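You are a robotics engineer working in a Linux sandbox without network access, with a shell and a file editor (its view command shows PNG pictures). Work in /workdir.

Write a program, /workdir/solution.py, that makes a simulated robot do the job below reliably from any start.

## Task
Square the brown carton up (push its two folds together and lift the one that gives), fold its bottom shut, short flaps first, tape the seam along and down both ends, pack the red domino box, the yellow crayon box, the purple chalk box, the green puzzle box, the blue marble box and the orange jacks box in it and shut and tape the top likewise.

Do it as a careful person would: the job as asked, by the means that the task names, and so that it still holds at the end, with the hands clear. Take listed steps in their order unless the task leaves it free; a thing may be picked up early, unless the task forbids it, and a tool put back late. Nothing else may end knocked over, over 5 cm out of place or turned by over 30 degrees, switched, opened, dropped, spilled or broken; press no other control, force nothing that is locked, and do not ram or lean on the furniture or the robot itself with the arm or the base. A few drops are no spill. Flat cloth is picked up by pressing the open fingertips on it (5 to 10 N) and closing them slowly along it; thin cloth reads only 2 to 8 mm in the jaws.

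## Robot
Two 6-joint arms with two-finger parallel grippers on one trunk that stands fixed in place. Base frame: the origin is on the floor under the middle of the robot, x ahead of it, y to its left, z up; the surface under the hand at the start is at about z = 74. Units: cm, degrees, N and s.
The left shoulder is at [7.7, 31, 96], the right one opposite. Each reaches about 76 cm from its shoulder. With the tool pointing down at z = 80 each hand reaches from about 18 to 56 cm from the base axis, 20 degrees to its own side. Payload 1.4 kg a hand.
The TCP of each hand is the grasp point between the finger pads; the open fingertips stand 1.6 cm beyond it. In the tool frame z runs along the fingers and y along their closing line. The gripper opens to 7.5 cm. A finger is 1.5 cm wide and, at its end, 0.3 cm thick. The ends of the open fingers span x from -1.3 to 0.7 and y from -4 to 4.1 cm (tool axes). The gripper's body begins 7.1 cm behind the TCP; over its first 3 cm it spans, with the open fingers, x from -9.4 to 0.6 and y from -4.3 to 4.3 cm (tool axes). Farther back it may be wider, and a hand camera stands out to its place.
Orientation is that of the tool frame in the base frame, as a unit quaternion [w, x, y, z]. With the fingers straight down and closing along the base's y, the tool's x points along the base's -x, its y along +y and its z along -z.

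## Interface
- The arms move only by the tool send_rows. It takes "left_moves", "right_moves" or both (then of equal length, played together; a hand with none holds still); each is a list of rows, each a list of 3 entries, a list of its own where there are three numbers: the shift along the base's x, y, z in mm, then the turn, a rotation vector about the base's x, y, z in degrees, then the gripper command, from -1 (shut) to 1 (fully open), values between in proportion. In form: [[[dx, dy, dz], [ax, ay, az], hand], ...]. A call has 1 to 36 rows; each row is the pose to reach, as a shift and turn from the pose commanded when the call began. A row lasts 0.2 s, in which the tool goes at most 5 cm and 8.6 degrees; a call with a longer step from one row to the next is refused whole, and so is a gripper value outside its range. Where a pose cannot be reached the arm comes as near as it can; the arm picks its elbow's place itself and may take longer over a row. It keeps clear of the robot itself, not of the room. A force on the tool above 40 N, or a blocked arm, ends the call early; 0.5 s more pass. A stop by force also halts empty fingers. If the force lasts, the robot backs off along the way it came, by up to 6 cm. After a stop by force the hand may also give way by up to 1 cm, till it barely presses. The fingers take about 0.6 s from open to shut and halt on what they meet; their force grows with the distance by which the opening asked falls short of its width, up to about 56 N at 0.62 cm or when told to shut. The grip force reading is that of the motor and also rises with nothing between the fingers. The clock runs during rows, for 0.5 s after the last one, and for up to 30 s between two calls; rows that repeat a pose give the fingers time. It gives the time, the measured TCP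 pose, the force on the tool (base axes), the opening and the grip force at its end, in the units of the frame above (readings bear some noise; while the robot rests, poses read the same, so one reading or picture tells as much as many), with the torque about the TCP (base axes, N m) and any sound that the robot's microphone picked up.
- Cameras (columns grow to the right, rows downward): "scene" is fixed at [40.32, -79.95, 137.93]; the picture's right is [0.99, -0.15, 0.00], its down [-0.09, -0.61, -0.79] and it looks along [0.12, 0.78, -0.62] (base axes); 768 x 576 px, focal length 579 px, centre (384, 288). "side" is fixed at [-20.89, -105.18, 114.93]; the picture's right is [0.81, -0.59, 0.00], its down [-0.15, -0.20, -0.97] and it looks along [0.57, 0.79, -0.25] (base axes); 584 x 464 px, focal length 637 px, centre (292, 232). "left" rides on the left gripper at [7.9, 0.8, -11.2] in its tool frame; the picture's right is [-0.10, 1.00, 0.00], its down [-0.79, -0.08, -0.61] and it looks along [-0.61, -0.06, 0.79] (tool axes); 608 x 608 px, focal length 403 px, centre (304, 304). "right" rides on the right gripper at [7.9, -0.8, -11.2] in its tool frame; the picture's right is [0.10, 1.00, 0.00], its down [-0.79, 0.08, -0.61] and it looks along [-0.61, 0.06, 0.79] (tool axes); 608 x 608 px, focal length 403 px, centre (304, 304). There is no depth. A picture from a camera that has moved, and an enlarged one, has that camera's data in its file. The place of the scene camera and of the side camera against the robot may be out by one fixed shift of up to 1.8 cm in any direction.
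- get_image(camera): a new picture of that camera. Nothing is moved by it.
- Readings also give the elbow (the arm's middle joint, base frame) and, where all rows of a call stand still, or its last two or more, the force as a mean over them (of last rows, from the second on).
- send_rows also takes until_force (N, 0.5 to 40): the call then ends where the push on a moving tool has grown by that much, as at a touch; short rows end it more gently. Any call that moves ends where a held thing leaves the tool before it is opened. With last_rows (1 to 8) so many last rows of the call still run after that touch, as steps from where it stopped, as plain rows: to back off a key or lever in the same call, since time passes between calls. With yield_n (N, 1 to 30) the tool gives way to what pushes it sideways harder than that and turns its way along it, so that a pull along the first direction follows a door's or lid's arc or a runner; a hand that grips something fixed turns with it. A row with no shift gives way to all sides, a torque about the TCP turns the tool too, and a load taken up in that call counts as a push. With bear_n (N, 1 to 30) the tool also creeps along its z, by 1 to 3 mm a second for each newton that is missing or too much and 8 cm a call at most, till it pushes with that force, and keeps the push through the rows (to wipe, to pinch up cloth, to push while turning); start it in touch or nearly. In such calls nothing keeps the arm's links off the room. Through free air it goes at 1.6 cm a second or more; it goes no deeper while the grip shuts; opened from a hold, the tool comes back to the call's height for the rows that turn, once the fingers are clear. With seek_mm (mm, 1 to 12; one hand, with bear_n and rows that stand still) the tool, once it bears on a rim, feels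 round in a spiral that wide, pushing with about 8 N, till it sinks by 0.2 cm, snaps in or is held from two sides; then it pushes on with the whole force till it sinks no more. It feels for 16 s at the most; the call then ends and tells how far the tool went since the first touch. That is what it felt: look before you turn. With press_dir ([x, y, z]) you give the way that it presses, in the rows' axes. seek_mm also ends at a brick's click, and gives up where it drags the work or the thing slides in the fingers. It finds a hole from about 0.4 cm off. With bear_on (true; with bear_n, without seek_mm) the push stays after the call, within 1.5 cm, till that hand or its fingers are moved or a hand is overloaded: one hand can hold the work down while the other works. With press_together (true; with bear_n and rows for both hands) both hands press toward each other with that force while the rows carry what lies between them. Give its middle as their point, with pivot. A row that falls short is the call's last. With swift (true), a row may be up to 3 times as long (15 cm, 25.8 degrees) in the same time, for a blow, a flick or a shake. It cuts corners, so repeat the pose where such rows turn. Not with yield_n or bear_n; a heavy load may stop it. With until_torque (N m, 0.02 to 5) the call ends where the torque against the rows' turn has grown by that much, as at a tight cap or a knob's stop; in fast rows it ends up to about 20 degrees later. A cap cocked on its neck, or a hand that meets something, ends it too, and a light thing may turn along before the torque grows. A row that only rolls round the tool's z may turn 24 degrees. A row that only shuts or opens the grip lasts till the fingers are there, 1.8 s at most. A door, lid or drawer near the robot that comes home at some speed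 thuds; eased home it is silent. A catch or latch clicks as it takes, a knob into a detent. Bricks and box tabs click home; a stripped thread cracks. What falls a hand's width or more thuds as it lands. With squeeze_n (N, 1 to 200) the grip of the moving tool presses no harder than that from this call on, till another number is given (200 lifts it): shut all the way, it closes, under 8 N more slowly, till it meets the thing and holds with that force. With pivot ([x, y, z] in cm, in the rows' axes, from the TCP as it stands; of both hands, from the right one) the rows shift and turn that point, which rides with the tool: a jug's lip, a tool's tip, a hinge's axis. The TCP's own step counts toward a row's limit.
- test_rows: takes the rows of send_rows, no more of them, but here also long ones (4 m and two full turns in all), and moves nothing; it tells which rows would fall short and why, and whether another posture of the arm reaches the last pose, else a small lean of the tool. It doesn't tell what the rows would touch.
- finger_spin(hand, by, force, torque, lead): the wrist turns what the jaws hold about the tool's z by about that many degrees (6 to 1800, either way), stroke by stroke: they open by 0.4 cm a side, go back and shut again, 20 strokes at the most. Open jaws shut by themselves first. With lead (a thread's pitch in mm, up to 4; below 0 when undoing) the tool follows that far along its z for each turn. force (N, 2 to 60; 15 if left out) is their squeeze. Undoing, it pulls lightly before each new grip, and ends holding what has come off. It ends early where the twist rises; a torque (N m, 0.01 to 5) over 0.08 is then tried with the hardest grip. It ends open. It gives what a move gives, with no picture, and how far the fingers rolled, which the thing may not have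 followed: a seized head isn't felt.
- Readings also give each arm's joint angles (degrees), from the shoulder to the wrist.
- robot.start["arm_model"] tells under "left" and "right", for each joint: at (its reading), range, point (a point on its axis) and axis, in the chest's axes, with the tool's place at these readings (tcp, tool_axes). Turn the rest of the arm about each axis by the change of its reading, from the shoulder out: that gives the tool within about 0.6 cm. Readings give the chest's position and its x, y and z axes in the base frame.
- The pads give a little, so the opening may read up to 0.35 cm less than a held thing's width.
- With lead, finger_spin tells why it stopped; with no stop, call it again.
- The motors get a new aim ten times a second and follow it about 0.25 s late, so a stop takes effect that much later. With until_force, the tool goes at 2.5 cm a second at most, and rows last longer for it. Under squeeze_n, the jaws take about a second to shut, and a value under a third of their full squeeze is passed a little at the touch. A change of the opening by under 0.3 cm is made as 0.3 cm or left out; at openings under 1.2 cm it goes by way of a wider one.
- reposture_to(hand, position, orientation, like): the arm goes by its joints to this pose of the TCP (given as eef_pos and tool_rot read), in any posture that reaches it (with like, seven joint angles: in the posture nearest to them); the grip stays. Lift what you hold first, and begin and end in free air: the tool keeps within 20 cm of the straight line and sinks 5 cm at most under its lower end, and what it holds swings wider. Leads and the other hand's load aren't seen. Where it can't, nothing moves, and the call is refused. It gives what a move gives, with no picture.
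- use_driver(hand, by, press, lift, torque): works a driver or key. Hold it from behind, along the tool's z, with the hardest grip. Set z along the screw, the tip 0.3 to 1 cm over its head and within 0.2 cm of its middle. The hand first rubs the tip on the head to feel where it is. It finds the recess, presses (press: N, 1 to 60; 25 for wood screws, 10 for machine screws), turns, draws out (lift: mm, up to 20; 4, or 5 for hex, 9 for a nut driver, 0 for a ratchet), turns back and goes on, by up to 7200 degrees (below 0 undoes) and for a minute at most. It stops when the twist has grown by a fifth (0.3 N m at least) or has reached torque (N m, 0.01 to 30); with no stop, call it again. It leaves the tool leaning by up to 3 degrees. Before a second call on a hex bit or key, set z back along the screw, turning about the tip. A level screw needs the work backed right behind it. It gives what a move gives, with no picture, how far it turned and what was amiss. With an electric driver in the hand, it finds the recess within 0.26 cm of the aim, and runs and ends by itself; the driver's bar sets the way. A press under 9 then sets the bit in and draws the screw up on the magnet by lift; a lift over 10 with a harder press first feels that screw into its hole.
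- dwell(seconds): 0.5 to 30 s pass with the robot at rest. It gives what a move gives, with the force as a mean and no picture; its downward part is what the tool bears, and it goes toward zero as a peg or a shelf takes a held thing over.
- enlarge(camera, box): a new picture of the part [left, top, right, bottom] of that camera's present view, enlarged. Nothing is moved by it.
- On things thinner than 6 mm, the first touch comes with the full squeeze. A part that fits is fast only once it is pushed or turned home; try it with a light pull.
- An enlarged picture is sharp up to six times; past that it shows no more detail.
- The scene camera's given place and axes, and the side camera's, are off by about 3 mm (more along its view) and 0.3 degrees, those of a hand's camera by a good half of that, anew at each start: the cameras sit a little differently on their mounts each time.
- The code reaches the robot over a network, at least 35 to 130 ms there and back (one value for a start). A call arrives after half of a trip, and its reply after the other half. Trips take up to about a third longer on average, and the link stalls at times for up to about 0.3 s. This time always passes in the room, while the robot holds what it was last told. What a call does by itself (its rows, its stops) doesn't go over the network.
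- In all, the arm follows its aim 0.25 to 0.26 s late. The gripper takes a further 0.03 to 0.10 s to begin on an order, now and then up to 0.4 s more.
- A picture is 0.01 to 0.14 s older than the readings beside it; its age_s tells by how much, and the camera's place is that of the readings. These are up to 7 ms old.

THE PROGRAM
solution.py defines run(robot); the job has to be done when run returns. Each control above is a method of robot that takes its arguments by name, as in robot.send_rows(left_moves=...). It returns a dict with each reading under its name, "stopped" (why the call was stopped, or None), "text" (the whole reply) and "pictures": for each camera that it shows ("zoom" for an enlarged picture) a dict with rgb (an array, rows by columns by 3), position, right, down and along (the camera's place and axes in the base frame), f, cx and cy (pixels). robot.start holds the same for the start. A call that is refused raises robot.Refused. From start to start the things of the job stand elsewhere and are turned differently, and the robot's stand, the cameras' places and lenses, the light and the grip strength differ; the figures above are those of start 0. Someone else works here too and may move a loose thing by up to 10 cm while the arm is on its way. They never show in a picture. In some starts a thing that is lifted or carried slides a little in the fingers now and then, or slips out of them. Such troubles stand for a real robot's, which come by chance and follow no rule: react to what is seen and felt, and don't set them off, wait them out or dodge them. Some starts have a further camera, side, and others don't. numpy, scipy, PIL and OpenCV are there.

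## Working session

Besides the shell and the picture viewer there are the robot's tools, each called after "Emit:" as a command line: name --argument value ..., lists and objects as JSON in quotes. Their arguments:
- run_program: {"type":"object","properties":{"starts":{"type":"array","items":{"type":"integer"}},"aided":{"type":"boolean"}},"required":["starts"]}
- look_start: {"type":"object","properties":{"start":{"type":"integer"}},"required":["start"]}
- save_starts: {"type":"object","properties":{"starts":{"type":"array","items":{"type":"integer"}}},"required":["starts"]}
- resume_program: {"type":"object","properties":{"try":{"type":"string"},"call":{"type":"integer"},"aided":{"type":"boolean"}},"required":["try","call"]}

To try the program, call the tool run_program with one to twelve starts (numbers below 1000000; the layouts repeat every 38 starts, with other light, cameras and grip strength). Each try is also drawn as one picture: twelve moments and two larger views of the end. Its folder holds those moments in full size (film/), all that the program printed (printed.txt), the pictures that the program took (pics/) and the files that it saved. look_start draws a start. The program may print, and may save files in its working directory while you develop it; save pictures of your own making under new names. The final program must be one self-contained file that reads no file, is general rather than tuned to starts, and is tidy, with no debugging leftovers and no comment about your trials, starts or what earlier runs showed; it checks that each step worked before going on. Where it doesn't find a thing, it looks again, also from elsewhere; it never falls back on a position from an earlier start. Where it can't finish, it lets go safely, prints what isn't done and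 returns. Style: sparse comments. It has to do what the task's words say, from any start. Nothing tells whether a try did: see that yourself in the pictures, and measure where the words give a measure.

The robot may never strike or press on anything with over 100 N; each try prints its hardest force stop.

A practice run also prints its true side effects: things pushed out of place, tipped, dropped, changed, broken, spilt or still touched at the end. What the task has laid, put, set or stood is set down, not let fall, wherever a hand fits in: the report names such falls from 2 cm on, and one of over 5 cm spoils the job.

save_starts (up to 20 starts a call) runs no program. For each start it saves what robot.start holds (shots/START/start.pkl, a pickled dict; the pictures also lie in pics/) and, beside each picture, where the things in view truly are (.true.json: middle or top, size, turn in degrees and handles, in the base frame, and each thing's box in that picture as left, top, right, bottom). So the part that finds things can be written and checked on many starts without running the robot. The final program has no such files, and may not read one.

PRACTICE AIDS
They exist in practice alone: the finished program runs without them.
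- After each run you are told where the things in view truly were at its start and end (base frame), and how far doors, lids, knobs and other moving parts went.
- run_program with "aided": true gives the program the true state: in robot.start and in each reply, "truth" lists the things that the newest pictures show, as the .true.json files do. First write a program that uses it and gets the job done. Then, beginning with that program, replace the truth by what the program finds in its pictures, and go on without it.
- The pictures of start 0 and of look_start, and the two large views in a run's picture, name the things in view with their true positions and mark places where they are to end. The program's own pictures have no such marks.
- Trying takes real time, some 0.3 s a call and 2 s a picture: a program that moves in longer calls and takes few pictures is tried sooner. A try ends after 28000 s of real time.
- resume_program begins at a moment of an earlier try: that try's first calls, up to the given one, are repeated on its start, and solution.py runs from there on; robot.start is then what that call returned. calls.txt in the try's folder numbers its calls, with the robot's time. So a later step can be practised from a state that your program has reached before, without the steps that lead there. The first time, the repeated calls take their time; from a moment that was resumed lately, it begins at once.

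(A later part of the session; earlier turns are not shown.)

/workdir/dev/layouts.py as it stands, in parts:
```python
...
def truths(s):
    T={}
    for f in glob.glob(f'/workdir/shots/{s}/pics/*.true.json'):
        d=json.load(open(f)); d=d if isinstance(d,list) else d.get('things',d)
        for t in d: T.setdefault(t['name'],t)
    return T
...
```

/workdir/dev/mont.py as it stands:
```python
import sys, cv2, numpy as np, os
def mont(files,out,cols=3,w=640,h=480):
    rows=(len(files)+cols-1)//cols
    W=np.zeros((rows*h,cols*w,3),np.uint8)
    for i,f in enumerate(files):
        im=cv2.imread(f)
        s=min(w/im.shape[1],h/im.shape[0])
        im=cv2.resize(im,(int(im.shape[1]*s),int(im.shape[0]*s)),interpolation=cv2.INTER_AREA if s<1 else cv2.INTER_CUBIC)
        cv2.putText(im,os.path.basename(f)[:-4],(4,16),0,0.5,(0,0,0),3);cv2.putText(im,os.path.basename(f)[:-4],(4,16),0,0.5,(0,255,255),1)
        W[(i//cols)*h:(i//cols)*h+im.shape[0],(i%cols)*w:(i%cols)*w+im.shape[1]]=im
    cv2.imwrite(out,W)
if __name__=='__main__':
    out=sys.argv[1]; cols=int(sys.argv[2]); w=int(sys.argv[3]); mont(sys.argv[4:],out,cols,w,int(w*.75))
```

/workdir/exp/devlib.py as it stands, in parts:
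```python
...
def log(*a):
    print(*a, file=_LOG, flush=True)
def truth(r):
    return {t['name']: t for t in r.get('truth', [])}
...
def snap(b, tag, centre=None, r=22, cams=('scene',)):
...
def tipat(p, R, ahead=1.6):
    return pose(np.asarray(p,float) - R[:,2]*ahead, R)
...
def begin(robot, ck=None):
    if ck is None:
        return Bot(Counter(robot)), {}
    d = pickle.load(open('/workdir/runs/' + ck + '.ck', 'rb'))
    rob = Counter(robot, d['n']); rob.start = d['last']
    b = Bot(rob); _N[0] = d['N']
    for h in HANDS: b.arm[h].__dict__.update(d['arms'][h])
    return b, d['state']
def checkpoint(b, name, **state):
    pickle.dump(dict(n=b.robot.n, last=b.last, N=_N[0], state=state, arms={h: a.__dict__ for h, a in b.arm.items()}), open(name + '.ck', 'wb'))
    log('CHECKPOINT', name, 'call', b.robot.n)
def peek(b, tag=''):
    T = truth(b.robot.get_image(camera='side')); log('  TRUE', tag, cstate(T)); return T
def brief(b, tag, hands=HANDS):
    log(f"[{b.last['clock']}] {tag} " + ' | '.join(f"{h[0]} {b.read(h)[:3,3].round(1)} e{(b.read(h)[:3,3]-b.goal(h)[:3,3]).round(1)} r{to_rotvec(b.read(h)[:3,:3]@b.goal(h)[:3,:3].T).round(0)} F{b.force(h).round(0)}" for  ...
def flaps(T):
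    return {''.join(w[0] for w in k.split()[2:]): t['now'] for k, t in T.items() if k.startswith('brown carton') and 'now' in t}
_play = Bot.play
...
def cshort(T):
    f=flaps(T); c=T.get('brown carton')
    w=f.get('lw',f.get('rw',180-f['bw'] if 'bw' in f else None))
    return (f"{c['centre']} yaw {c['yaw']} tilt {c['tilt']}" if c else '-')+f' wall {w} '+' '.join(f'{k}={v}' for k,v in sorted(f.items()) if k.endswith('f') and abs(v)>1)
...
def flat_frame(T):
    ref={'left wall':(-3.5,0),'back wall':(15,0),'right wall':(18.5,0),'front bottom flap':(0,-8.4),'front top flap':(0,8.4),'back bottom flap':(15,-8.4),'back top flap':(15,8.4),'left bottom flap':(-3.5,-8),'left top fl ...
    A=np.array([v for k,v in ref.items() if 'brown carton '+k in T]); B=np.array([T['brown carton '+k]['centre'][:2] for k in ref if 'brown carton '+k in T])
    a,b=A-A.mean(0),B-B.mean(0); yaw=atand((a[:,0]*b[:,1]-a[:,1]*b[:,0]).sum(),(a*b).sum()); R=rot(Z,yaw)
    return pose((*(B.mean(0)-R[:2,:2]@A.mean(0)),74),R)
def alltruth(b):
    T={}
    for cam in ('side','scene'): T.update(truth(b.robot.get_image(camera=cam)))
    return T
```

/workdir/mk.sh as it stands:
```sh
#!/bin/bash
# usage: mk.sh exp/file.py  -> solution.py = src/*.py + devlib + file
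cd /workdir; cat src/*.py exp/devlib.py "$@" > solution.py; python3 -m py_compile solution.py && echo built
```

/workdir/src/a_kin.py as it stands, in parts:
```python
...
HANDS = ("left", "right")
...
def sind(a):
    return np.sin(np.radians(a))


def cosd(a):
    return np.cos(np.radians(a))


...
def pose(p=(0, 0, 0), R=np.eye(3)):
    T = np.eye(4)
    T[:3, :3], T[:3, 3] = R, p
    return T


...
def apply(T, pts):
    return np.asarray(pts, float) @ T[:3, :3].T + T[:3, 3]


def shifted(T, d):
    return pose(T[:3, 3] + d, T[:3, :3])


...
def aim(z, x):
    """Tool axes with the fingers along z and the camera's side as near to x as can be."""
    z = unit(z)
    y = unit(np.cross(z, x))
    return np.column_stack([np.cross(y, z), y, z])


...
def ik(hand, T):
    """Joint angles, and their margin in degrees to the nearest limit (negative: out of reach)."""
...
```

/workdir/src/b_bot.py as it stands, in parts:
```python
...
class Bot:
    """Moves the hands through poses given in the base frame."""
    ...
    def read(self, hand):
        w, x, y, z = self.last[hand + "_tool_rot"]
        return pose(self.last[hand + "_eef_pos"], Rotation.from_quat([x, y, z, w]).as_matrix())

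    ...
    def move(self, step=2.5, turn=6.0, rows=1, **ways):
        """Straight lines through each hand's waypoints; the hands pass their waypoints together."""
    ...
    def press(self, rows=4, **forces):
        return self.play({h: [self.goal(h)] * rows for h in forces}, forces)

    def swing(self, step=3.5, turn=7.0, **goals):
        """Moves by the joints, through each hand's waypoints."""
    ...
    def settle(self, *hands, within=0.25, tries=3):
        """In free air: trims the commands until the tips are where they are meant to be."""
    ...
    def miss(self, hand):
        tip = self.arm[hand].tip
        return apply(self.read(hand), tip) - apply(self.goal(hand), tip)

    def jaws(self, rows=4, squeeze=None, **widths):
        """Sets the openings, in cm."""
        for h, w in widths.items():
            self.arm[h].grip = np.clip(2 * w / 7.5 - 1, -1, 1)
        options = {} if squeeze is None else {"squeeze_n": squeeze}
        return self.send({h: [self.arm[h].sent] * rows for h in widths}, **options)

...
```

View /workdir/start0/pics/000_scene.png

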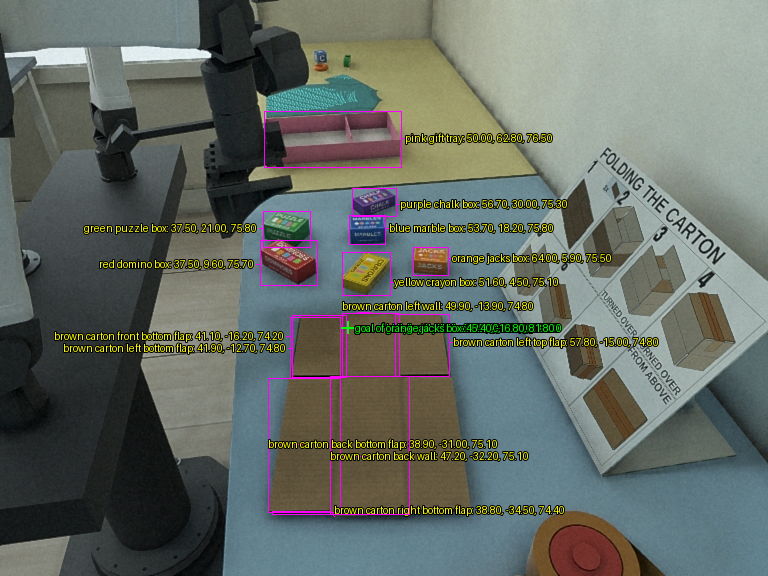

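```bash
cd /workdir; cat exp/e13.py; python3 - <<'E'
exec(open('dev/layouts.py').read().split("if __name__")[0])
T=truths(0)
for k,t in T.items(): print(json.dumps(t)[:420])
E
```

```text
def run(robot):
    b,_=begin(robot); C=flat_frame(truth(robot.start)); u,v=C[:3,0],C[:3,1]
    P=lambda a,bb,z: apply(C,(a,bb,z))
    lean=lambda d: aim(-Z*cosd(d)+u*sind(d), -v)
    L=lambda a,z: tipat(P(a,0,z),lean(33))
    b.jaws(left=0,right=0)
    b.swing(left=L(-12.2,5),right=tipat(P(27.5,0,5),lean(18)))
    b.move(left=L(-12.2,1),right=tipat(P(27.5,0,1),lean(18)),step=1.5); b.settle(*HANDS)
    b.move(left=L(-12.2,0),right=tipat(P(27.5,0,0),lean(18)),push={'left':-3*Z,'right':-3*Z},rows=3); brief(b,'down')
    z0=b.read('right')[2,3]-b.goal('right')[2,3]
    b.move(right=tipat(P(27.5,0,z0+.3),lean(18)),push={'right':0*Z},rows=2); b.settle('right',within=.15); brief(b,'hover')
    b.move(left=L(-11.2,0),right=tipat(P(26,0,z0+.3),lean(18)),push={'left':-3*Z+3*u,'right':-3*u},rows=4); brief(b,'touch'); peek(b)
    b.press(left=-3*Z+18*u,right=-18*u,rows=8); brief(b,'press'); peek(b)
    def R(th,ln): return tipat(P(11+15*cosd(th),0,15*sind(th))+lean(ln)[:,2]*np.interp(th,[2,30],[.3,1.5]),lean(ln))
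    for th,ln,f in ((8,18,18),(14,18,18),(20,16,16),(30,10,10),(45,0,5),(60,-5,2),(75,-10,1),(90,-15,1)):
        b.move(right=R(th,ln),push={'left':-3*Z+f*u,'right':-f*u},step=.7); brief(b,f'th{th}'); T=peek(b)
    checkpoint(b,'sq',C=C)
    for top in (90,105,120):
        b.move(right=[R(t,-15) for t in range(60 if top>90 else 90,top+1,15)],step=1.5); b.robot.dwell(seconds=3); peek(b,f'held {top}')
        b.move(right=[shifted(R(t,-15),u*3) for t in range(top,44,-15)],step=1.5); peek(b,'released')
    snap(b,'end',P(5,0,8),r=20,cams=('side',))
{"name": "brown carton", "centre": [49.4, -17.4, 74.2], "size": [22.0, 9.1, 0.4], "yaw": -98.0, "tilt": 0, "foot_top_z": [74.0, 74.3]}
{"name": "red domino box", "centre": [37.5, 9.6, 75.7], "size": [10.0, 4.8, 3.4], "yaw": -49.0, "tilt": 0, "foot_top_z": [74.0, 77.4], "box": [165, 255, 218, 280]}
{"name": "brown carton inside", "top": [45.4, -16.8, 81.8], "size": [20.8, 13.8], "yaw": -98.0}
{"name": "yellow crayon box", "centre": [51.6, 4.5, 75.1], "size": [9.2, 5.2, 2.2], "yaw": -126.0, "tilt": 0, "foot_top_z": [74.0, 76.2], "box": [248, 253, 274, 275]}
{"name": "purple chalk box", "centre": [56.7, 30.0, 75.3], "size": [8.5, 4.5, 2.6], "yaw": 27.0, "tilt": 0, "foot_top_z": [74.0, 76.6], "box": [206, 226, 239, 245]}
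{"name": "green puzzle box", "centre": [37.5, 21.0, 75.8], "size": [7.5, 5.5, 3.6], "yaw": -34.0, "tilt": 0, "foot_top_z": [74.0, 77.6], "box": [149, 243, 187, 266]}
{"name": "blue marble box", "centre": [53.7, 18.2, 75.8], "size": [7.0, 5.0, 3.6], "yaw": -5.0, "tilt": 0, "foot_top_z": [74.0, 77.6], "box": [218, 234, 255, 258]}
{"name": "orange jacks box", "centre": [64.0, 5.9, 75.5], "size": [6.2, 4.4, 3.0], "yaw": -16.0, "tilt": 0, "foot_top_z": [74.0, 77.0], "box": [287, 242, 319, 261]}
{"name": "brown carton left bottom flap", "centre": [41.9, -12.7, 74.8], "handles": [[38.7, -14.7, 74.9]], "moves": "turns", "axis": [-0.14, -0.99, 0.03], "pivot": [45.7, -13.3, 74.8], "now": 0.0, "shut_open": [90.0, 0.0], "box": [235, 283, 305, 312]}
{"name": "brown carton front bottom flap", "centre": [41.1, -16.2, 74.2], "handles": [[38.6, -12.2, 74.2]], "moves": "turns", "axis": [0.14, 0.99, 0.0], "pivot": [44.8, -16.7, 74.2], "now": 0.0, "shut_open": [90.0, 0.0], "box": [233, 291, 288, 332]}
{"name": "brown carton left wall", "centre": [49.9, -13.9, 74.8], "moves": "turns", "axis": [-0.99, 0.14, 0.0], "pivot": [48.8, -21.3, 74.9], "now": 2.0, "shut_open": [90.0, 0.0], "box": [271, 277, 345, 304]}
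{"name": "brown carton back bottom flap", "centre": [38.9, -31.0, 75.1], "handles": [[35.5, -34.1, 75.1]], "moves": "turns", "axis": [-0.14, -0.99, 0.0], "pivot": [42.7, -31.5, 75.1], "now": 0.0, "shut_open": [90.0, 0.0], "box": [267, 305, 373, 363]}
{"name": "brown carton right bottom flap", "centre": [38.8, -34.5, 74.4], "handles": [[36.2, -31.7, 74.4]], "moves": "turns", "axis": [0.14, 0.99, -0.03], "pivot": [42.6, -35.1, 74.4], "now": -0.0, "shut_open": [90.0, 0.0], "box": [287, 331, 376, 365]}
{"name": "brown carton back wall", "centre": [47.2, -32.2, 75.1], "moves": "turns", "axis": [-0.99, 0.14, 0.0], "pivot": [45.7, -43.1, 74.9], "now": 178.0, "shut_open": [90.0, 0.0], "box": [304, 296, 424, 353]}
{"name": "brown carton left top flap", "centre": [57.8, -15.0, 74.8], "handles": [[60.7, -15.4, 74.8]], "moves": "turns", "axis": [0.14, 0.99, -0.03], "pivot": [54.0, -14.5, 74.8], "now": 0.0, "shut_open": [90.0, 0.0], "box": [308, 271, 378, 296]}
{"name": "pink gift tray", "centre": [50.0, 62.8, 76.5], "size": [19.0, 33.6, 5.0], "yaw": -90.0, "tilt": 0, "foot_top_z": [74.0, 79.0], "box": [75, 191, 213, 227]}
```

```bash
cd /workdir; ls pics; ls runs; ls runs/00[1-3]*| head -60
```

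```text
a.png
m0.png
m1.png
top0.png
top1.png
003_start10
004_start0
005_start10
005_start12
005_start15
005_start27
005_start5
005_start6
006_start5
007_start5
008_start8
009_start8
010_start8
011_start21
011_start3
011_start8
012_start8
013_start8
014_start8
015_start8
016_start8
017_start8
018_start8
019_start8
020_start8
021_start22
021_start34
021_start8
022_start22
022_start27
022_start8
pics
```

View /workdir/pics/m0.png

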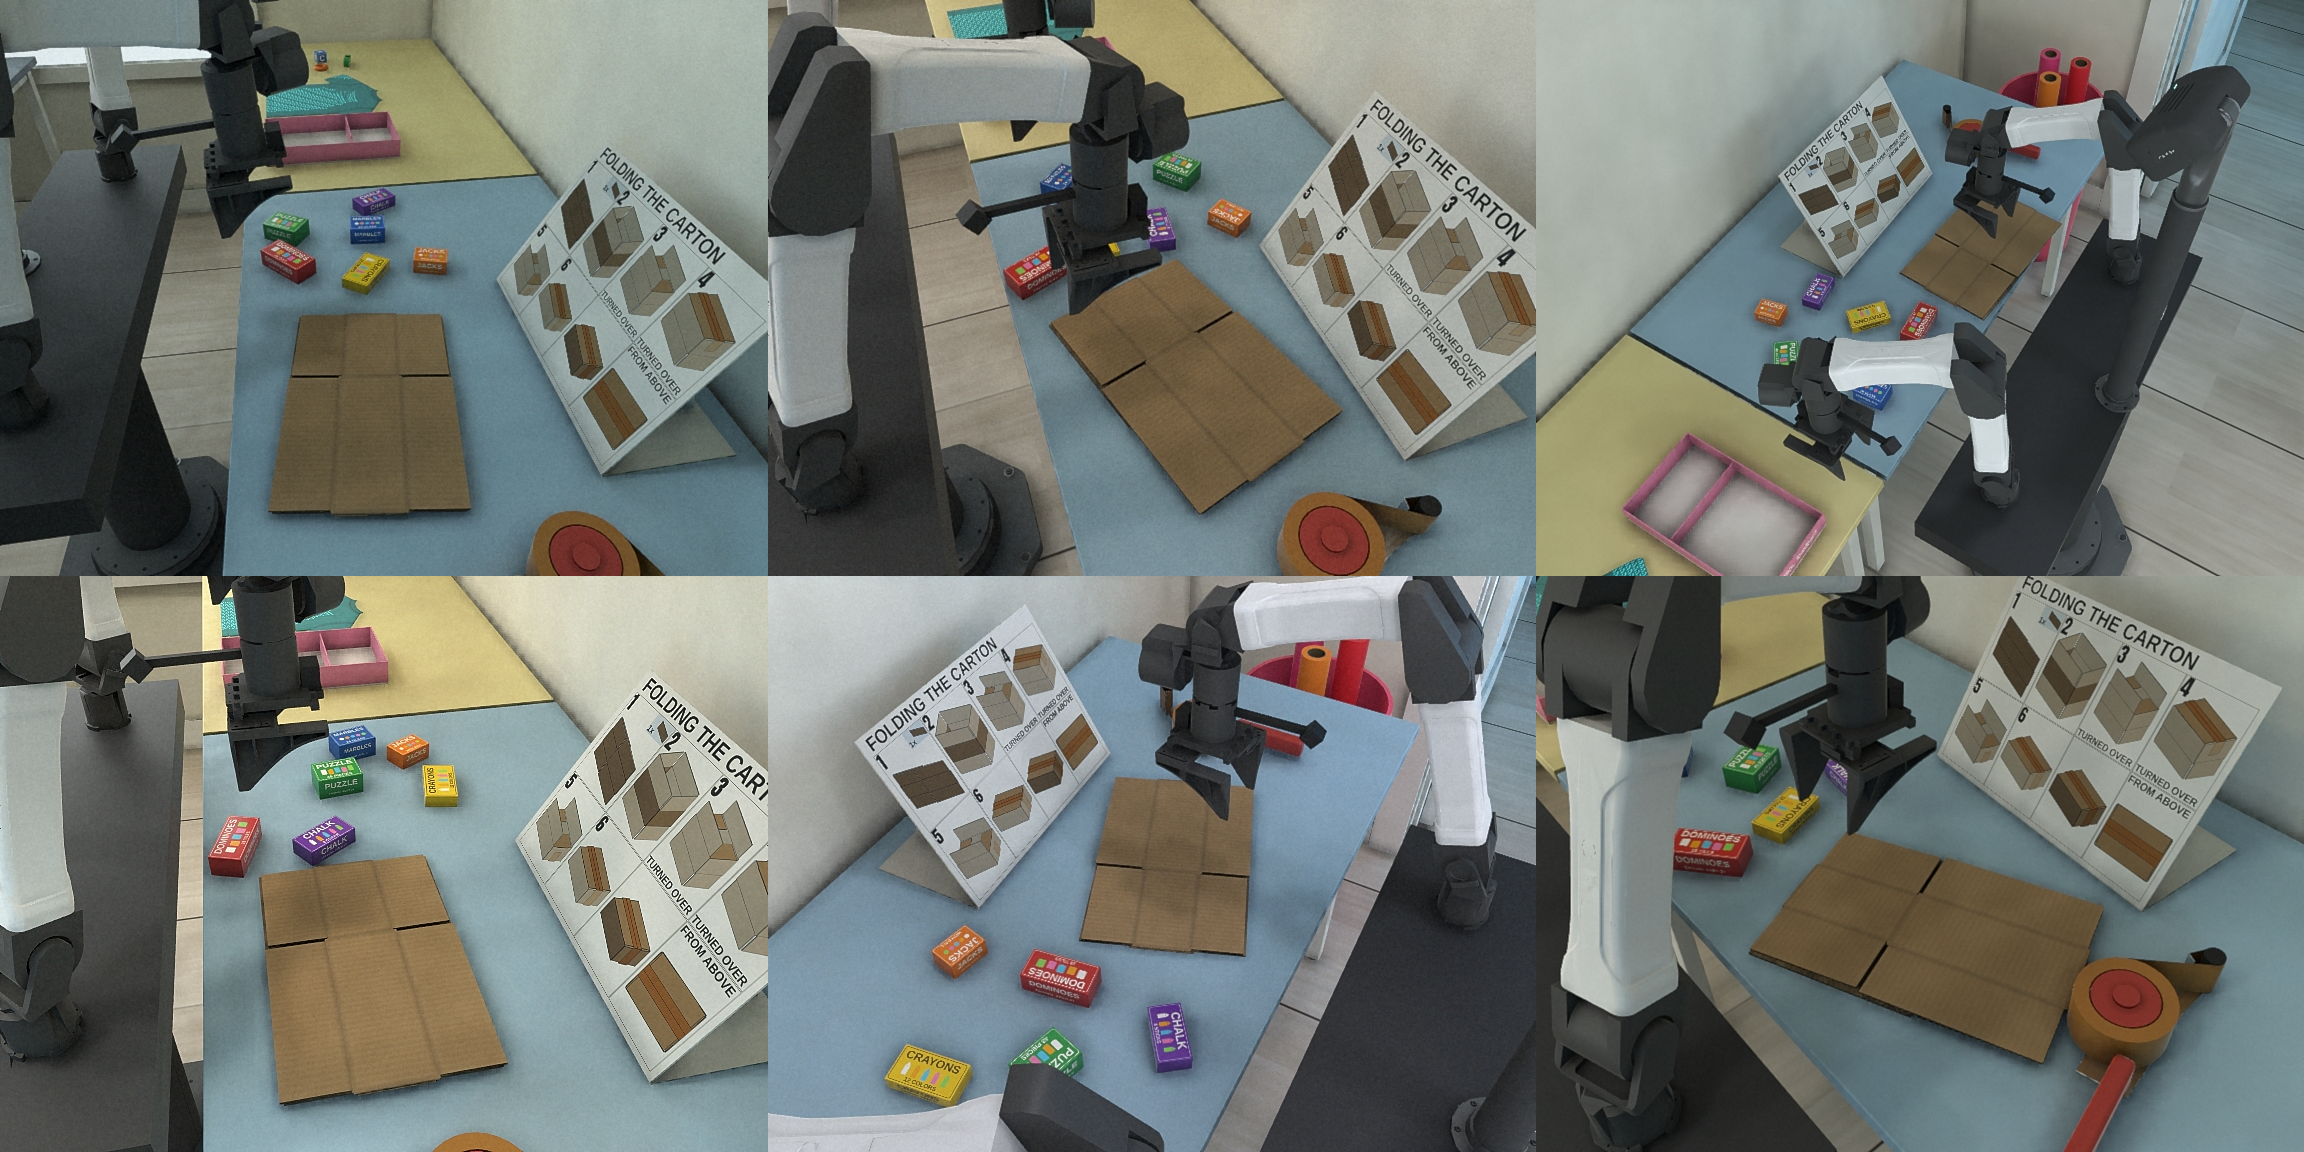

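```bash
cd /workdir; ls runs/004_start0 runs/003_start10 runs/pics runs/006_start5| head -80
```

```text
runs/003_start10:
pics

runs/004_start0:
calls.txt
film
film.png
pics
printed.txt
solution.py

runs/006_start5:
film
film.png
log.txt
pics
printed.txt
solution.pyls: cannot access 'runs/pics': No such file or directory
```

```bash
cd /workdir; cat >> exp/devlib.py <<'E'
def wall_angle(T):
    f=flaps(T); return f.get('lw',f.get('rw',180-f['bw'] if 'bw' in f else None))
def tube_frame(T):
    """root frame (u, top-ward, front->back), origin at the front wall's outer face"""
    th=wall_angle(T); c,s=cosd(th),sind(th); ref={}
    for e,sg in (('bottom',-1),('top',1)):
        ref[f'front {e} flap']=(0,sg*4.55,.17); ref[f'back {e} flap']=(15*c,sg*4.55,.17+15*s)
        ref[f'left {e} flap']=(-11+7.5*c,sg*4.2,.17+7.5*s); ref[f'right {e} flap']=(11+7.5*c,sg*4.2,.17+7.5*s)
    A=[v for k,v in ref.items() if 'brown carton '+k in T]; B=[T['brown carton '+k]['pivot'] for k in ref if 'brown carton '+k in T]
    for k,v in {'left wall':(-11+7.5*c,0,.17+7.5*s),'right wall':(11+7.5*c,0,.17+7.5*s),'back wall':(15*c,0,.17+15*s),'':(0,0,.17)}.items():
        n=('brown carton '+k).strip()
        if n in T: A.append(v); B.append(T[n]['centre'])
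    A,B=np.array(A,float),np.array(B,float)
    R=Rotation.align_vectors(B-B.mean(0),A-A.mean(0))[0].as_matrix()
    return pose(B.mean(0)-R@A.mean(0),R),th
class Abort(Exception): pass
def _checked(self, poses, push=None, **o):
    for h, path in poses.items():
        ms = [ik(h, T) for T in path]; i = int(np.argmin([m[1] for m in ms]))
        if ms[i][1] < -1: log('  !! REACH', h, i, len(path), path[i][:3,3], ms[i][0].round(0), round(ms[i][1],1)); raise Abort('reach')
    why = _play(self, poses, push, **o)
    if why and not o.get('until_force'): log('  !! STOP', why[:150]); raise Abort('stop')
    return why
Bot.play = _checked
E
cat > exp/e15.py <<'E'
def run(robot):
    b,_=begin(robot); T=truth(robot.start); b.jaws(left=0,right=0)
    C=flat_frame(T); u,v=C[:3,0],C[:3,1]
    P=lambda a,bb,z: apply(C,(a,bb,z))
    lean=lambda d: aim(-Z*cosd(d)+u*sind(d), -v)
    L=lambda a,z,ln=36: tipat(P(a,0,z),lean(ln)); R=lambda a,z: tipat(P(a,0,z),lean(28))
    b.swing(left=L(-12.5,4),right=R(28.5,4))
    b.move(left=L(-12.5,1.2),right=R(28.5,1.2),step=1.5); b.settle(*HANDS)
    b.move(left=L(-12.5,0),right=R(28.5,0),push={'left':-3*Z,'right':-3*Z},rows=3)
    z0=b.miss('right')[2]; zl=b.miss('left')[2]
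    b.move(right=R(28.5,z0+.3),push={'right':0*Z},rows=2); b.settle('right',within=.15)
    b.move(left=L(-11,zl),right=R(26,z0+.3),push={'left':-3*Z+4*u,'right':-4*u},rows=4)
    b.press(left=-3*Z+9*u,right=-9*u)
    b.move(right=R(26,z0+2.8),step=.7)
    for f in (9,13,17,21,25,29):
        b.press(left=-3*Z+f*u,right=-f*u); w=wall_angle(peek(b)); brief(b,f'f{f}')
        if w>4: break
    def A(th,ln=25): return tipat(P(11+15*cosd(th),0,15*sind(th))+lean(ln)[:,2]*np.interp(th,[2,30],[.3,1.5])+u*np.interp(th,[2,30],[0,.5]),lean(ln))
    for th,ff in ((14,min(f,14)),(20,10),(30,7),(45,4),(60,3),(75,2),(90,2)):
        b.move(right=A(th),push={'left':-3*Z+ff*u,'right':-ff*u},step=1.0); brief(b,f'th{th}'); T=peek(b)
    checkpoint(b,'sq',C=C,zl=zl)
    b.move(right=A(98),push={'right':-2*u-4*Z},rows=3); brief(b,'98'); peek(b)
    b.move(left=[L(-13,1),L(-24,3),L(-30,8)],push={'left':0*Z}); peek(b,'left off')
    for th in (110,122,135,140):
        b.move(right=A(th),push={'right':-1*u-3*Z},step=1.0); brief(b,f'th{th}'); T=peek(b)
    snap(b,'over',P(0,0,8),r=20,cams=('side',))
    b.move(right=[A(t) for t in (125,110,95)],push={'right':-2*Z},step=1.5); peek(b)
    b.move(right=[shifted(A(80),2*u+Z),shifted(A(80),4*u+6*Z)],push={'right':0*Z}); T=alltruth(b); log('END',cshort(T),tube_frame(T)[0][:3,3],C[:3,3])
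    snap(b,'end',P(0,0,8),r=20,cams=('side',))
    checkpoint(b,'square')
E
./mk.sh exp/e15.py
```

```text
built
```

Emit:
run_program --starts '[8,27]' --aided true

```text
start 8: the program ran to its end; ended at 53 s after 58 calls; force stops 0; side effects: none; picture: runs/023_start8/film.png
truly, at the start (base frame, cm): brown carton middle [43.2, -19.4, 74.2], turned -92.0 degrees; red domino box middle [41.5, 15.8, 75.7], turned -13.0 degrees; brown carton inside top [39.2, -19.3, 81.8], turned -92.0 degrees; yellow crayon box middle [42.1, 4.5, 75.1], turned 111.0 degrees; purple chalk box middle [69.0, 16.5, 75.3], turned -173.0 degrees; green puzzle box middle [57.2, 28.9, 75.8], turned 40.0 degrees; blue marble box middle [37.2, 27.4, 75.8], turned -57.0 degrees; orange jacks box middle [59.5, 2.6, 75.5], turned -144.0 degrees; brown carton left bottom flap middle [35.3, -15.7, 74.8], turned to 0.0 degrees (shut 90.0, open 0.0); brown carton front bottom flap middle [34.8, -19.1, 74.2], turned to 0.0 degrees (shut 90.0, open 0.0); brown carton left wall middle [43.3, -15.9, 74.8], turned to 2.0 degrees (shut 90.0, open 0.0); brown carton back bottom flap middle [34.3, -34.1, 75.1], turned to 0.0 degrees (shut 90.0, open 0.0); brown carton back wall middle [42.7, -34.4, 75.1], turned to 178.0 degrees (shut 90.0, open 0.0); brown carton left top flap middle [51.3, -16.2, 74.8], turned to 0.0 degrees (shut 90.0, open 0.0); brown carton front top flap middle [51.6, -19.7, 74.2], turned to 0.0 degrees (shut 90.0, open 0.0); brown carton right bottom flap middle [34.6, -37.7, 74.4], turned to -0.0 degrees (shut 90.0, open 0.0)
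truly, at the end (base frame, cm): red domino box middle [41.4, 16.4, 75.7], turned -14.0 degrees; brown carton inside top [39.5, -7.7, 81.8], turned -90.0 degrees; yellow crayon box middle [41.1, 8.7, 75.1], turned 118.0 degrees; purple chalk box middle [69.0, 16.5, 75.3], turned -173.0 degrees; green puzzle box middle [57.2, 28.9, 75.8], turned 40.0 degrees; blue marble box middle [37.2, 27.4, 75.8], turned -57.0 degrees; orange jacks box middle [59.5, 2.6, 75.5], turned -144.0 degrees; brown carton left wall middle [43.4, -3.3, 77.9], turned to 26.6 degrees (shut 90.0, open 0.0); brown carton left top flap middle [51.4, -3.4, 77.9], turned to -0.0 degrees (shut 90.0, open 0.0); brown carton left bottom flap middle [35.4, -3.3, 77.9], turned to -0.0 degrees (shut 90.0, open 0.0); brown carton right wall middle [43.3, -25.5, 77.6], turned to 26.6 degrees (shut 90.0, open 0.0); brown carton back wall middle [43.3, -21.1, 81.3], turned to 153.4 degrees (shut 90.0, open 0.0); brown carton right bottom flap middle [35.3, -25.4, 77.5], turned to -0.0 degrees (shut 90.0, open 0.0); brown carton back bottom flap middle [35.0, -21.0, 81.3], turned to -0.0 degrees (shut 90.0, open 0.0); brown carton right top flap middle [51.3, -25.5, 77.5], turned to -0.0 degrees (shut 90.0, open 0.0); brown carton back top flap middle [51.7, -21.1, 81.3], turned to -0.0 degrees (shut 90.0, open 0.0)
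truly, parts that move: brown carton left bottom flap turns from 90 (shut) to 0 (open) degrees: 0 at the start, 0 to 0 on the way, -0 at the end; brown carton front bottom flap turns from 90 (shut) to 0 (open) degrees: 0 at the start, 0 to 0 on the way, 0 at the end; brown carton left wall turns from 90 (shut) to 0 (open) degrees: 2 at the start, 2 to 91.6 on the way, 26.6 at the end; brown carton back bottom flap turns from 90 (shut) to 0 (open) degrees: 0 at the start, 0 to 0 on the way, -0 at the end; brown carton back wall turns from 90 (shut) to 0 (open) degrees: 178 at the start, 88.4 to 178 on the way, 153.4 at the end; brown carton left top flap turns from 90 (shut) to 0 (open) degrees: 0 at the start, 0 to 0 on the way, -0 at the end; brown carton front top flap turns from 90 (shut) to 0 (open) degrees: 0 at the start, 0 to 0.1 on the way, 0.1 at the end; brown carton right bottom flap turns from 90 (shut) to 0 (open) degrees: -0 at the start, -0 to -0 on the way, -0 at the end

start 27: the program ran to its end; ended at 46 s after 55 calls; force stops 0; side effects: none; picture: runs/023_start27/film.png
truly, at the start (base frame, cm): brown carton middle [35.1, -14.1, 74.2], turned -93.0 degrees; red domino box middle [38.8, 30.7, 75.7], turned -163.0 degrees; brown carton inside top [31.2, -13.9, 81.8], turned -93.0 degrees; yellow crayon box middle [47.8, 8.9, 75.1], turned 102.0 degrees; purple chalk box middle [50.9, 19.6, 75.3], turned -179.0 degrees; green puzzle box middle [60.2, 2.2, 75.8], turned 2.0 degrees; blue marble box middle [34.5, 14.9, 75.8], turned 140.0 degrees; orange jacks box middle [62.1, 26.3, 75.5], turned -4.0 degrees; brown carton left bottom flap middle [27.3, -10.1, 74.8], turned to 0.0 degrees (shut 90.0, open 0.0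); brown carton left wall middle [35.3, -10.6, 74.8], turned to 2.0 degrees (shut 90.0, open 0.0); brown carton front bottom flap middle [26.8, -13.6, 74.2], turned to 0.0 degrees (shut 90.0, open 0.0); brown carton left top flap middle [43.3, -11.0, 74.8], turned to 0.0 degrees (shut 90.0, open 0.0); brown carton front top flap middle [43.5, -14.6, 74.2], turned to 0.0 degrees (shut 90.0, open 0.0); brown carton back bottom flap middle [25.9, -28.6, 75.1], turned to 0.0 degrees (shut 90.0, open 0.0); brown carton back wall middle [34.3, -29.1, 75.1], turned to 178.0 degrees (shut 90.0, open 0.0); brown carton back top flap middle [42.6, -29.5, 75.1], turned to 0.0 degrees (shut 90.0, open 0.0)
truly, at the end (base frame, cm): brown carton middle [35.2, -12.6, 74.2], turned -91.0 degrees; red domino box middle [38.8, 30.7, 75.7], turned -163.0 degrees; yellow crayon box middle [47.8, 8.9, 75.1], turned 102.0 degrees; purple chalk box middle [50.9, 19.6, 75.3], turned -179.0 degrees; green puzzle box middle [60.2, 2.2, 75.8], turned 2.0 degrees; blue marble box middle [34.5, 14.9, 75.8], turned 140.0 degrees; orange jacks box middle [62.1, 26.3, 75.5], turned -4.0 degrees; brown carton right wall middle [35.0, -24.7, 81.8], turned to 82.2 degrees (shut 90.0, open 0.0); brown carton right bottom flap middle [27.0, -24.6, 81.8], turned to -0.0 degrees (shut 90.0, open 0.0); brown carton right top flap middle [43.0, -24.9, 81.8], turned to -0.0 degrees (shut 90.0, open 0.0); brown carton back wall middle [35.1, -14.6, 89.4], turned to 97.8 degrees (shut 90.0, open 0.0); brown carton left wall middle [35.3, -2.4, 81.8], turned to 82.2 degrees (shut 90.0, open 0.0); brown carton back bottom flap middle [26.8, -14.4, 89.4], turned to 0.0 degrees (shut 90.0, open 0.0); brown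 carton left top flap middle [43.3, -2.6, 81.8], turned to 1.3 degrees (shut 90.0, open 0.0); brown carton back top flap middle [43.5, -14.7, 89.4], turned to 0.0 degrees (shut 90.0, open 0.0); brown carton left bottom flap middle [27.3, -2.3, 81.8], turned to 0.0 degrees (shut 90.0, open 0.0)
truly, parts that move: brown carton left bottom flap turns from 90 (shut) to 0 (open) degrees: 0 at the start, 0 to 0 on the way, 0 at the end; brown carton left wall turns from 90 (shut) to 0 (open) degrees: 2 at the start, 2 to 135 on the way, 82.2 at the end; brown carton front bottom flap turns from 90 (shut) to 0 (open) degrees: 0 at the start, 0 to 0.1 on the way, 0.1 at the end; brown carton left top flap turns from 90 (shut) to 0 (open) degrees: 0 at the start, 0 to 1.3 on the way, 1.3 at the end; brown carton front top flap turns from 90 (shut) to 0 (open) degrees: 0 at the start, 0 to 0 on the way, 0 at the end; brown carton back bottom flap turns from 90 (shut) to 0 (open) degrees: 0 at the start, 0 to 0 on the way, 0 at the end; brown carton back wall turns from 90 (shut) to 0 (open) degrees: 178 at the start, 45 to 178 on the way, 97.8 at the end; brown carton back top flap turns from 90 (shut) to 0 (open) degrees: 0 at the start, 0 to 0 on the way, 0 at the end
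```

```bash
cd /workdir; for d in runs/023*; do echo $d; cut -c1-170 $d/log.txt; done; python3 dev/mont.py pics/a.png 4 480 runs/023*/s0*.png
```

```text
runs/023_start27
  TRUE  [35.0, -13.7, 74.9] yaw -92.0 tilt 4 wall 2.2 
[19.4] f9 l [35.6 -1.4 75.3] e[-0.2  0.8  0.2] r[1. 2. 1.] F[-2. 15.  9.] | r [ 33.9 -39.4  78.3] e[ 0.2 -0.1  0.1] r[-1. -1. -1.] F[ -0. -10.  -2.] 
  TRUE  [35.0, -13.8, 74.9] yaw -92.0 tilt 4 wall 2.2 
[20.9] f13 l [35.6 -1.5 75.3] e[-0.2  0.6  0.3] r[0. 2. 1.] F[-3. 19.  9.] | r [ 34.  -39.3  78.4] e[ 0.3 -0.   0.2] r[-1. -1. -1.] F[ -1. -14.  -1.] 
  TRUE  [35.1, -13.8, 75.0] yaw -92.0 tilt 4 wall 2.3 
[22.3] f17 l [35.5 -1.6 75.4] e[-0.3  0.6  0.3] r[0. 2. 1.] F[-2. 22.  8.] | r [ 34.1 -39.2  78.5] e[0.4 0.1 0.3] r[-1. -2. -1.] F[ -0. -16.  -0.] 
  TRUE  [35.2, -14.0, 74.2] yaw -92.0 tilt 0 wall 13.5 
[23.8] f21 l [35.5 -1.9 75.4] e[-0.3  0.3  0.3] r[-0.  2.  1.] F[-4. 25.  8.] | r [ 34.4 -39.1  78.7] e[0.7 0.2 0.5] r[-1. -2. -2.] F[ -0. -19.   2.] 
[24.6] th14 l [35.6 -1.8 75.3] e[-0.2  0.4  0.2] r[0. 2. 1.] F[-4. 18.  7.] | r [ 34.4 -39.4  78.8] e[0.7 0.1 0.4] r[-0. -2. -1.] F[  1. -12.  -0.] 
  TRUE  [35.2, -14.1, 74.2] yaw -92.0 tilt 0 wall 13.5 
[25.6] th20 l [35.7 -1.7 75.2] e[-0.1  0.4  0.1] r[0. 1. 1.] F[-2. 13.  6.] | r [ 34.5 -39.2  79.8] e[0.8 0.  0.1] r[ 0. -2. -1.] F[ -1. -12.  -1.] 
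  TRUE  [35.2, -14.1, 74.2] yaw -92.0 tilt 0 wall 17.5 
[26.8] th30 l [35.9 -1.7 75.1] e[0.1 0.4 0. ] r[0. 1. 1.] F[-2. 11.  8.] | r [ 34.4 -38.5  81.8] e[ 0.6 -0.   0.2] r[-0. -3. -1.] F[ 0. -9. -2.] 
  TRUE  [35.1, -14.2, 74.2] yaw -92.0 tilt 0 wall 25.9 
[28.3] th45 l [35.9 -1.7 75. ] e[ 0.1  0.5 -0. ] r[0. 1. 1.] F[-4. 10.  8.] | r [ 34.4 -36.4  85.1] e[ 0.5 -0.2  0.4] r[-1. -2. -0.] F[ 0. -6. -0.] 
  TRUE  [35.1, -14.2, 74.2] yaw -92.0 tilt 0 wall 41.2 
[29.7] th60 l [36.  -1.7 75. ] e[ 0.2  0.5 -0. ] r[1. 1. 1.] F[-5.  9.  8.] | r [ 34.4 -33.4  87.6] e[ 0.4 -0.4  0.5] r[-1. -2. -0.] F[ 1. -5.  1.] 
  TRUE  [35.0, -14.2, 74.3] yaw -92.0 tilt 1 wall 56.4 
[31.1] th75 l [36.  -1.6 75. ] e[ 0.2  0.5 -0. ] r[1. 1. 2.] F[-4.  8.  7.] | r [ 34.5 -30.1  89.2] e[ 0.2 -0.7  0.7] r[-2. -1.  0.] F[-4. -6.  2.] 
  TRUE  [35.0, -14.3, 74.3] yaw -92.0 tilt 1 wall 71.0 
[32.5] th90 l [36.  -1.6 75. ] e[ 0.2  0.5 -0. ] r[1. 1. 2.] F[-4.  8.  7.] | r [ 34.6 -26.2  90. ] e[ 0.1 -0.7  0.9] r[-2. -1.  0.] F[-4. -4.  5.] 
  TRUE  [35.0, -14.3, 74.4] yaw -92.0 tilt 1 wall 86.2 
CHECKPOINT sq call 35
[33.7] 98 l [36.  -1.6 75. ] e[ 0.2  0.5 -0. ] r[1. 1. 2.] F[-5.  8. 10.] | r [ 34.7 -23.7  89.5] e[ 0.1 -0.3  0.6] r[-1. -0.  0.] F[-4. -4.  2.] 
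  TRUE  [34.9, -14.3, 74.4] yaw -92.0 tilt 1 wall 98.6 
  TRUE left off [34.9, -14.1, 74.2] yaw -92.0 tilt 0 wall 102.0 
[37.8] th110 l [36.9 16.8 83.2] e[ 0.  -0.1 -0. ] r[-0. -1. -0.] F[-0. -1. -2.] | r [ 34.8 -19.8  87.6] e[ 0.   0.6 -0.6] r[ 2. -1. -1.] F[-5. -4.  1.] 
  TRUE  [34.9, -13.7, 74.2] yaw -92.0 tilt 0 wall 112.5 
[39.2] th122 l [36.9 16.8 83.3] e[ 0.  -0.1 -0. ] r[-0. -1. -0.] F[-1. -1. -3.] | r [ 34.8 -17.   86.2] e[-0.1  0.6 -0.6] r[ 2. -0. -1.] F[-4. -4.  0.] 
  TRUE  [34.9, -13.7, 74.2] yaw -92.0 tilt 0 wall 124.0 
[40.8] th135 l [36.9 16.8 83.3] e[ 0.1 -0.1 -0. ] r[-0. -1. -0.] F[-1. -0. -2.] | r [ 35.2 -14.5  84.3] e[ 0.2  0.5 -0.4] r[ 2. -1. -1.] F[-5. -4.  3.] 
  TRUE  [35.1, -12.8, 74.2] yaw -91.0 tilt 0 wall 135.0 
[41.8] th140 l [37.  16.8 83.3] e[ 0.1 -0.1  0. ] r[-0. -1. -0.] F[-1. -2. -2.] | r [ 35.3 -14.4  84. ] e[ 0.2 -0.3  0.3] r[ 0. -0. -1.] F[-4. -8.  5.] 
  TRUE  [35.1, -12.8, 74.2] yaw -91.0 tilt 0 wall 135.0 ltf=1.3
  TRUE over [35.1, -12.8, 74.2] yaw -91.0 tilt 0 wall 135.0 ltf=1.3
  TRUE  [35.2, -12.6, 74.2] yaw -91.0 tilt 0 wall 93.0 ltf=1.3
END [35.2, -12.6, 74.2] yaw -91.0 tilt 0 wall 82.2 ltf=1.3 [ 35.17 -12.58  74.23] [ 35.12 -14.08  74.  ]
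  TRUE end [35.2, -12.6, 74.2] yaw -91.0 tilt 0 wall 82.2 ltf=1.3
CHECKPOINT square call 55
runs/023_start8
  TRUE  [43.1, -17.7, 75.0] yaw -91.0 tilt 3 wall 2.0 
[21.7] f9 l [43.5 -7.  76. ] e[-0.1  0.5  0.2] r[1. 2. 1.] F[-2. 13.  8.] | r [ 42.4 -43.5  78. ] e[ 0.   1.1 -0.2] r[ 2. -0. -1.] F[-1. -6. -3.] 
  TRUE  [43.1, -17.7, 75.0] yaw -91.0 tilt 3 wall 2.0 
[23.2] f13 l [43.5 -7.1 76. ] e[-0.1  0.4  0.2] r[1. 2. 1.] F[-4. 17.  7.] | r [ 42.4 -43.4  78.1] e[ 0.1  1.3 -0.1] r[ 2. -0. -1.] F[  1. -10.  -2.] 
  TRUE  [43.2, -17.7, 75.1] yaw -91.0 tilt 4 wall 2.0 
[24.8] f17 l [43.4 -7.2 76.1] e[-0.1  0.3  0.3] r[1. 2. 1.] F[-6. 22.  8.] | r [ 42.6 -43.3  78.4] e[0.2 1.4 0.2] r[ 2. -1. -1.] F[  3. -13.  -3.] 
  TRUE  [43.2, -17.7, 75.1] yaw -91.0 tilt 4 wall 2.0 
[26.3] f21 l [43.5 -7.4 76.2] e[-0.1  0.1  0.3] r[1. 1. 1.] F[ 2. 21.  6.] | r [ 42.6 -43.1  78.4] e[0.3 1.5 0.2] r[ 2. -1. -1.] F[  1. -17.  -0.] 
  TRUE  [43.2, -17.9, 74.3] yaw -91.0 tilt 0 wall 14.0 
[28.0] f25 l [43.5 -7.7 76.2] e[-0.1 -0.2  0.4] r[0. 1. 1.] F[-2. 26.  7.] | r [ 42.6 -43.   78.6] e[0.3 1.7 0.3] r[ 2. -1. -0.] F[ -0. -21.   1.] 
[29.1] th14 l [43.5 -7.6 76.1] e[-0.1 -0.1  0.3] r[1. 1. 0.] F[-4. 15.  6.] | r [ 42.6 -43.6  78.7] e[0.2 1.3 0.3] r[ 2. -1. -0.] F[  2. -10.  -1.] 
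  TRUE  [43.2, -18.2, 74.3] yaw -91.0 tilt 0 wall 13.9 
[30.2] th20 l [43.6 -7.5 76. ] e[-0.  -0.   0.2] r[1. 1. 0.] F[3. 9. 5.] | r [ 42.5 -43.5  79.7] e[0.2 1.1 0.1] r[ 2. -1. -0.] F[-1. -7. -2.] 
  TRUE  [43.2, -18.2, 74.5] yaw -91.0 tilt 1 wall 14.3 
[31.6] th30 l [43.5 -7.4 76. ] e[-0.   0.1  0.2] r[1. 1. 0.] F[-5. 11.  7.] | r [ 42.6 -43.3  81.7] e[0.2 0.5 0.1] r[ 2. -1. -1.] F[-0. -7. -2.] 
  TRUE  [43.2, -18.2, 75.3] yaw -91.0 tilt 5 wall 12.5 
[33.1] th45 l [43.6 -7.3 75.9] e[-0.   0.2  0.1] r[1. 1. 0.] F[-5.  7.  7.] | r [ 42.6 -42.4  85.5] e[ 0.2 -0.9  0.8] r[-2. -1. -0.] F[-1. -6. -2.] 
  TRUE  [43.2, -18.0, 76.5] yaw -92.0 tilt 11 wall 11.7 
[34.6] th60 l [43.6 -7.3 75.9] e[0.  0.2 0.1] r[1. 1. 0.] F[2. 1. 6.] | r [ 42.7 -41.1  88.8] e[ 0.1 -2.7  1.7] r[-6. -1. -1.] F[  0. -11.   1.] 
  TRUE  [43.2, -17.8, 77.5] yaw -92.0 tilt 17 wall 11.6 
[36.2] th75 l [43.6 -7.2 75.9] e[-0.   0.3  0.1] r[1. 1. 0.] F[-3.  5.  7.] | r [ 42.8 -35.4  89.7] e[ 0.1 -0.7  1.2] r[-2. -2. -0.] F[-3. -4.  0.] 
  TRUE  [43.4, -18.3, 74.7] yaw -91.0 tilt 2 wall 64.2 
[37.7] th90 l [43.6 -7.2 75.9] e[-0.   0.3  0.1] r[1. 1. 0.] F[-2.  4.  6.] | r [ 42.8 -31.2  90. ] e[-0.1 -0.4  0.9] r[-1. -1.  0.] F[-6. -4.  3.] 
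  TRUE  [43.2, -18.4, 74.3] yaw -92.0 tilt 1 wall 83.4 
CHECKPOINT sq call 38
[39.0] 98 l [43.6 -7.2 75.9] e[-0.   0.3  0.1] r[1. 1. 0.] F[-2.  4.  6.] | r [ 42.8 -29.1  90.2] e[-0.1 -0.3  1.2] r[-1. -1.  0.] F[-5. -4.  8.] 
  TRUE  [43.2, -18.4, 74.4] yaw -92.0 tilt 1 wall 91.6 
  TRUE left off [43.4, -8.2, 74.2] yaw -90.0 tilt 0 wall 32.1 
[43.4] th110 l [44.  11.7 82.9] e[-0.2  0.2 -0.4] r[ 0.  1. -0.] F[-0. -1. -2.] | r [ 43.  -24.7  87.4] e[ 0.   1.  -0.8] r[ 3. -0. -1.] F[-6. -2. -1.] 
  TRUE  [43.4, -8.2, 74.2] yaw -90.0 tilt 0 wall 32.1 
[45.0] th122 l [44.  11.7 83. ] e[-0.2  0.2 -0.3] r[ 0.  1. -0.] F[-0. -1. -3.] | r [ 43.1 -21.9  86. ] e[ 0.1  1.  -0.8] r[ 3. -0. -1.] F[-6. -3. -1.] 
  TRUE  [43.4, -8.2, 74.2] yaw -90.0 tilt 0 wall 32.1 
[46.5] th135 l [44.  11.7 83. ] e[-0.2  0.2 -0.3] r[ 0.  1. -0.] F[-2.  0. -3.] | r [ 43.3 -19.4  83.8] e[ 0.1  0.8 -0.9] r[ 3. -1. -1.] F[-7. -4.  0.] 
  TRUE  [43.4, -8.0, 74.2] yaw -90.0 tilt 0 wall 30.2 
[47.7] th140 l [44.  11.7 83. ] e[-0.2  0.2 -0.3] r[ 0.  1. -0.] F[-1. -1. -3.] | r [ 43.4 -18.5  83. ] e[ 0.2  0.9 -0.8] r[ 3. -1. -1.] F[-6. -4.  0.] 
  TRUE  [43.4, -7.7, 74.2] yaw -90.0 tilt 0 wall 26.6 
  TRUE over [43.4, -7.7, 74.2] yaw -90.0 tilt 0 wall 26.6 
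  TRUE  [43.4, -7.7, 74.2] yaw -90.0 tilt 0 wall 26.6 
END [43.4, -7.7, 74.2] yaw -90.0 tilt 0 wall 26.6  [43.37 -7.65 74.26] [ 43.19 -19.42  74.  ]
  TRUE end [43.4, -7.7, 74.2] yaw -90.0 tilt 0 wall 26.6 
CHECKPOINT square call 58
```

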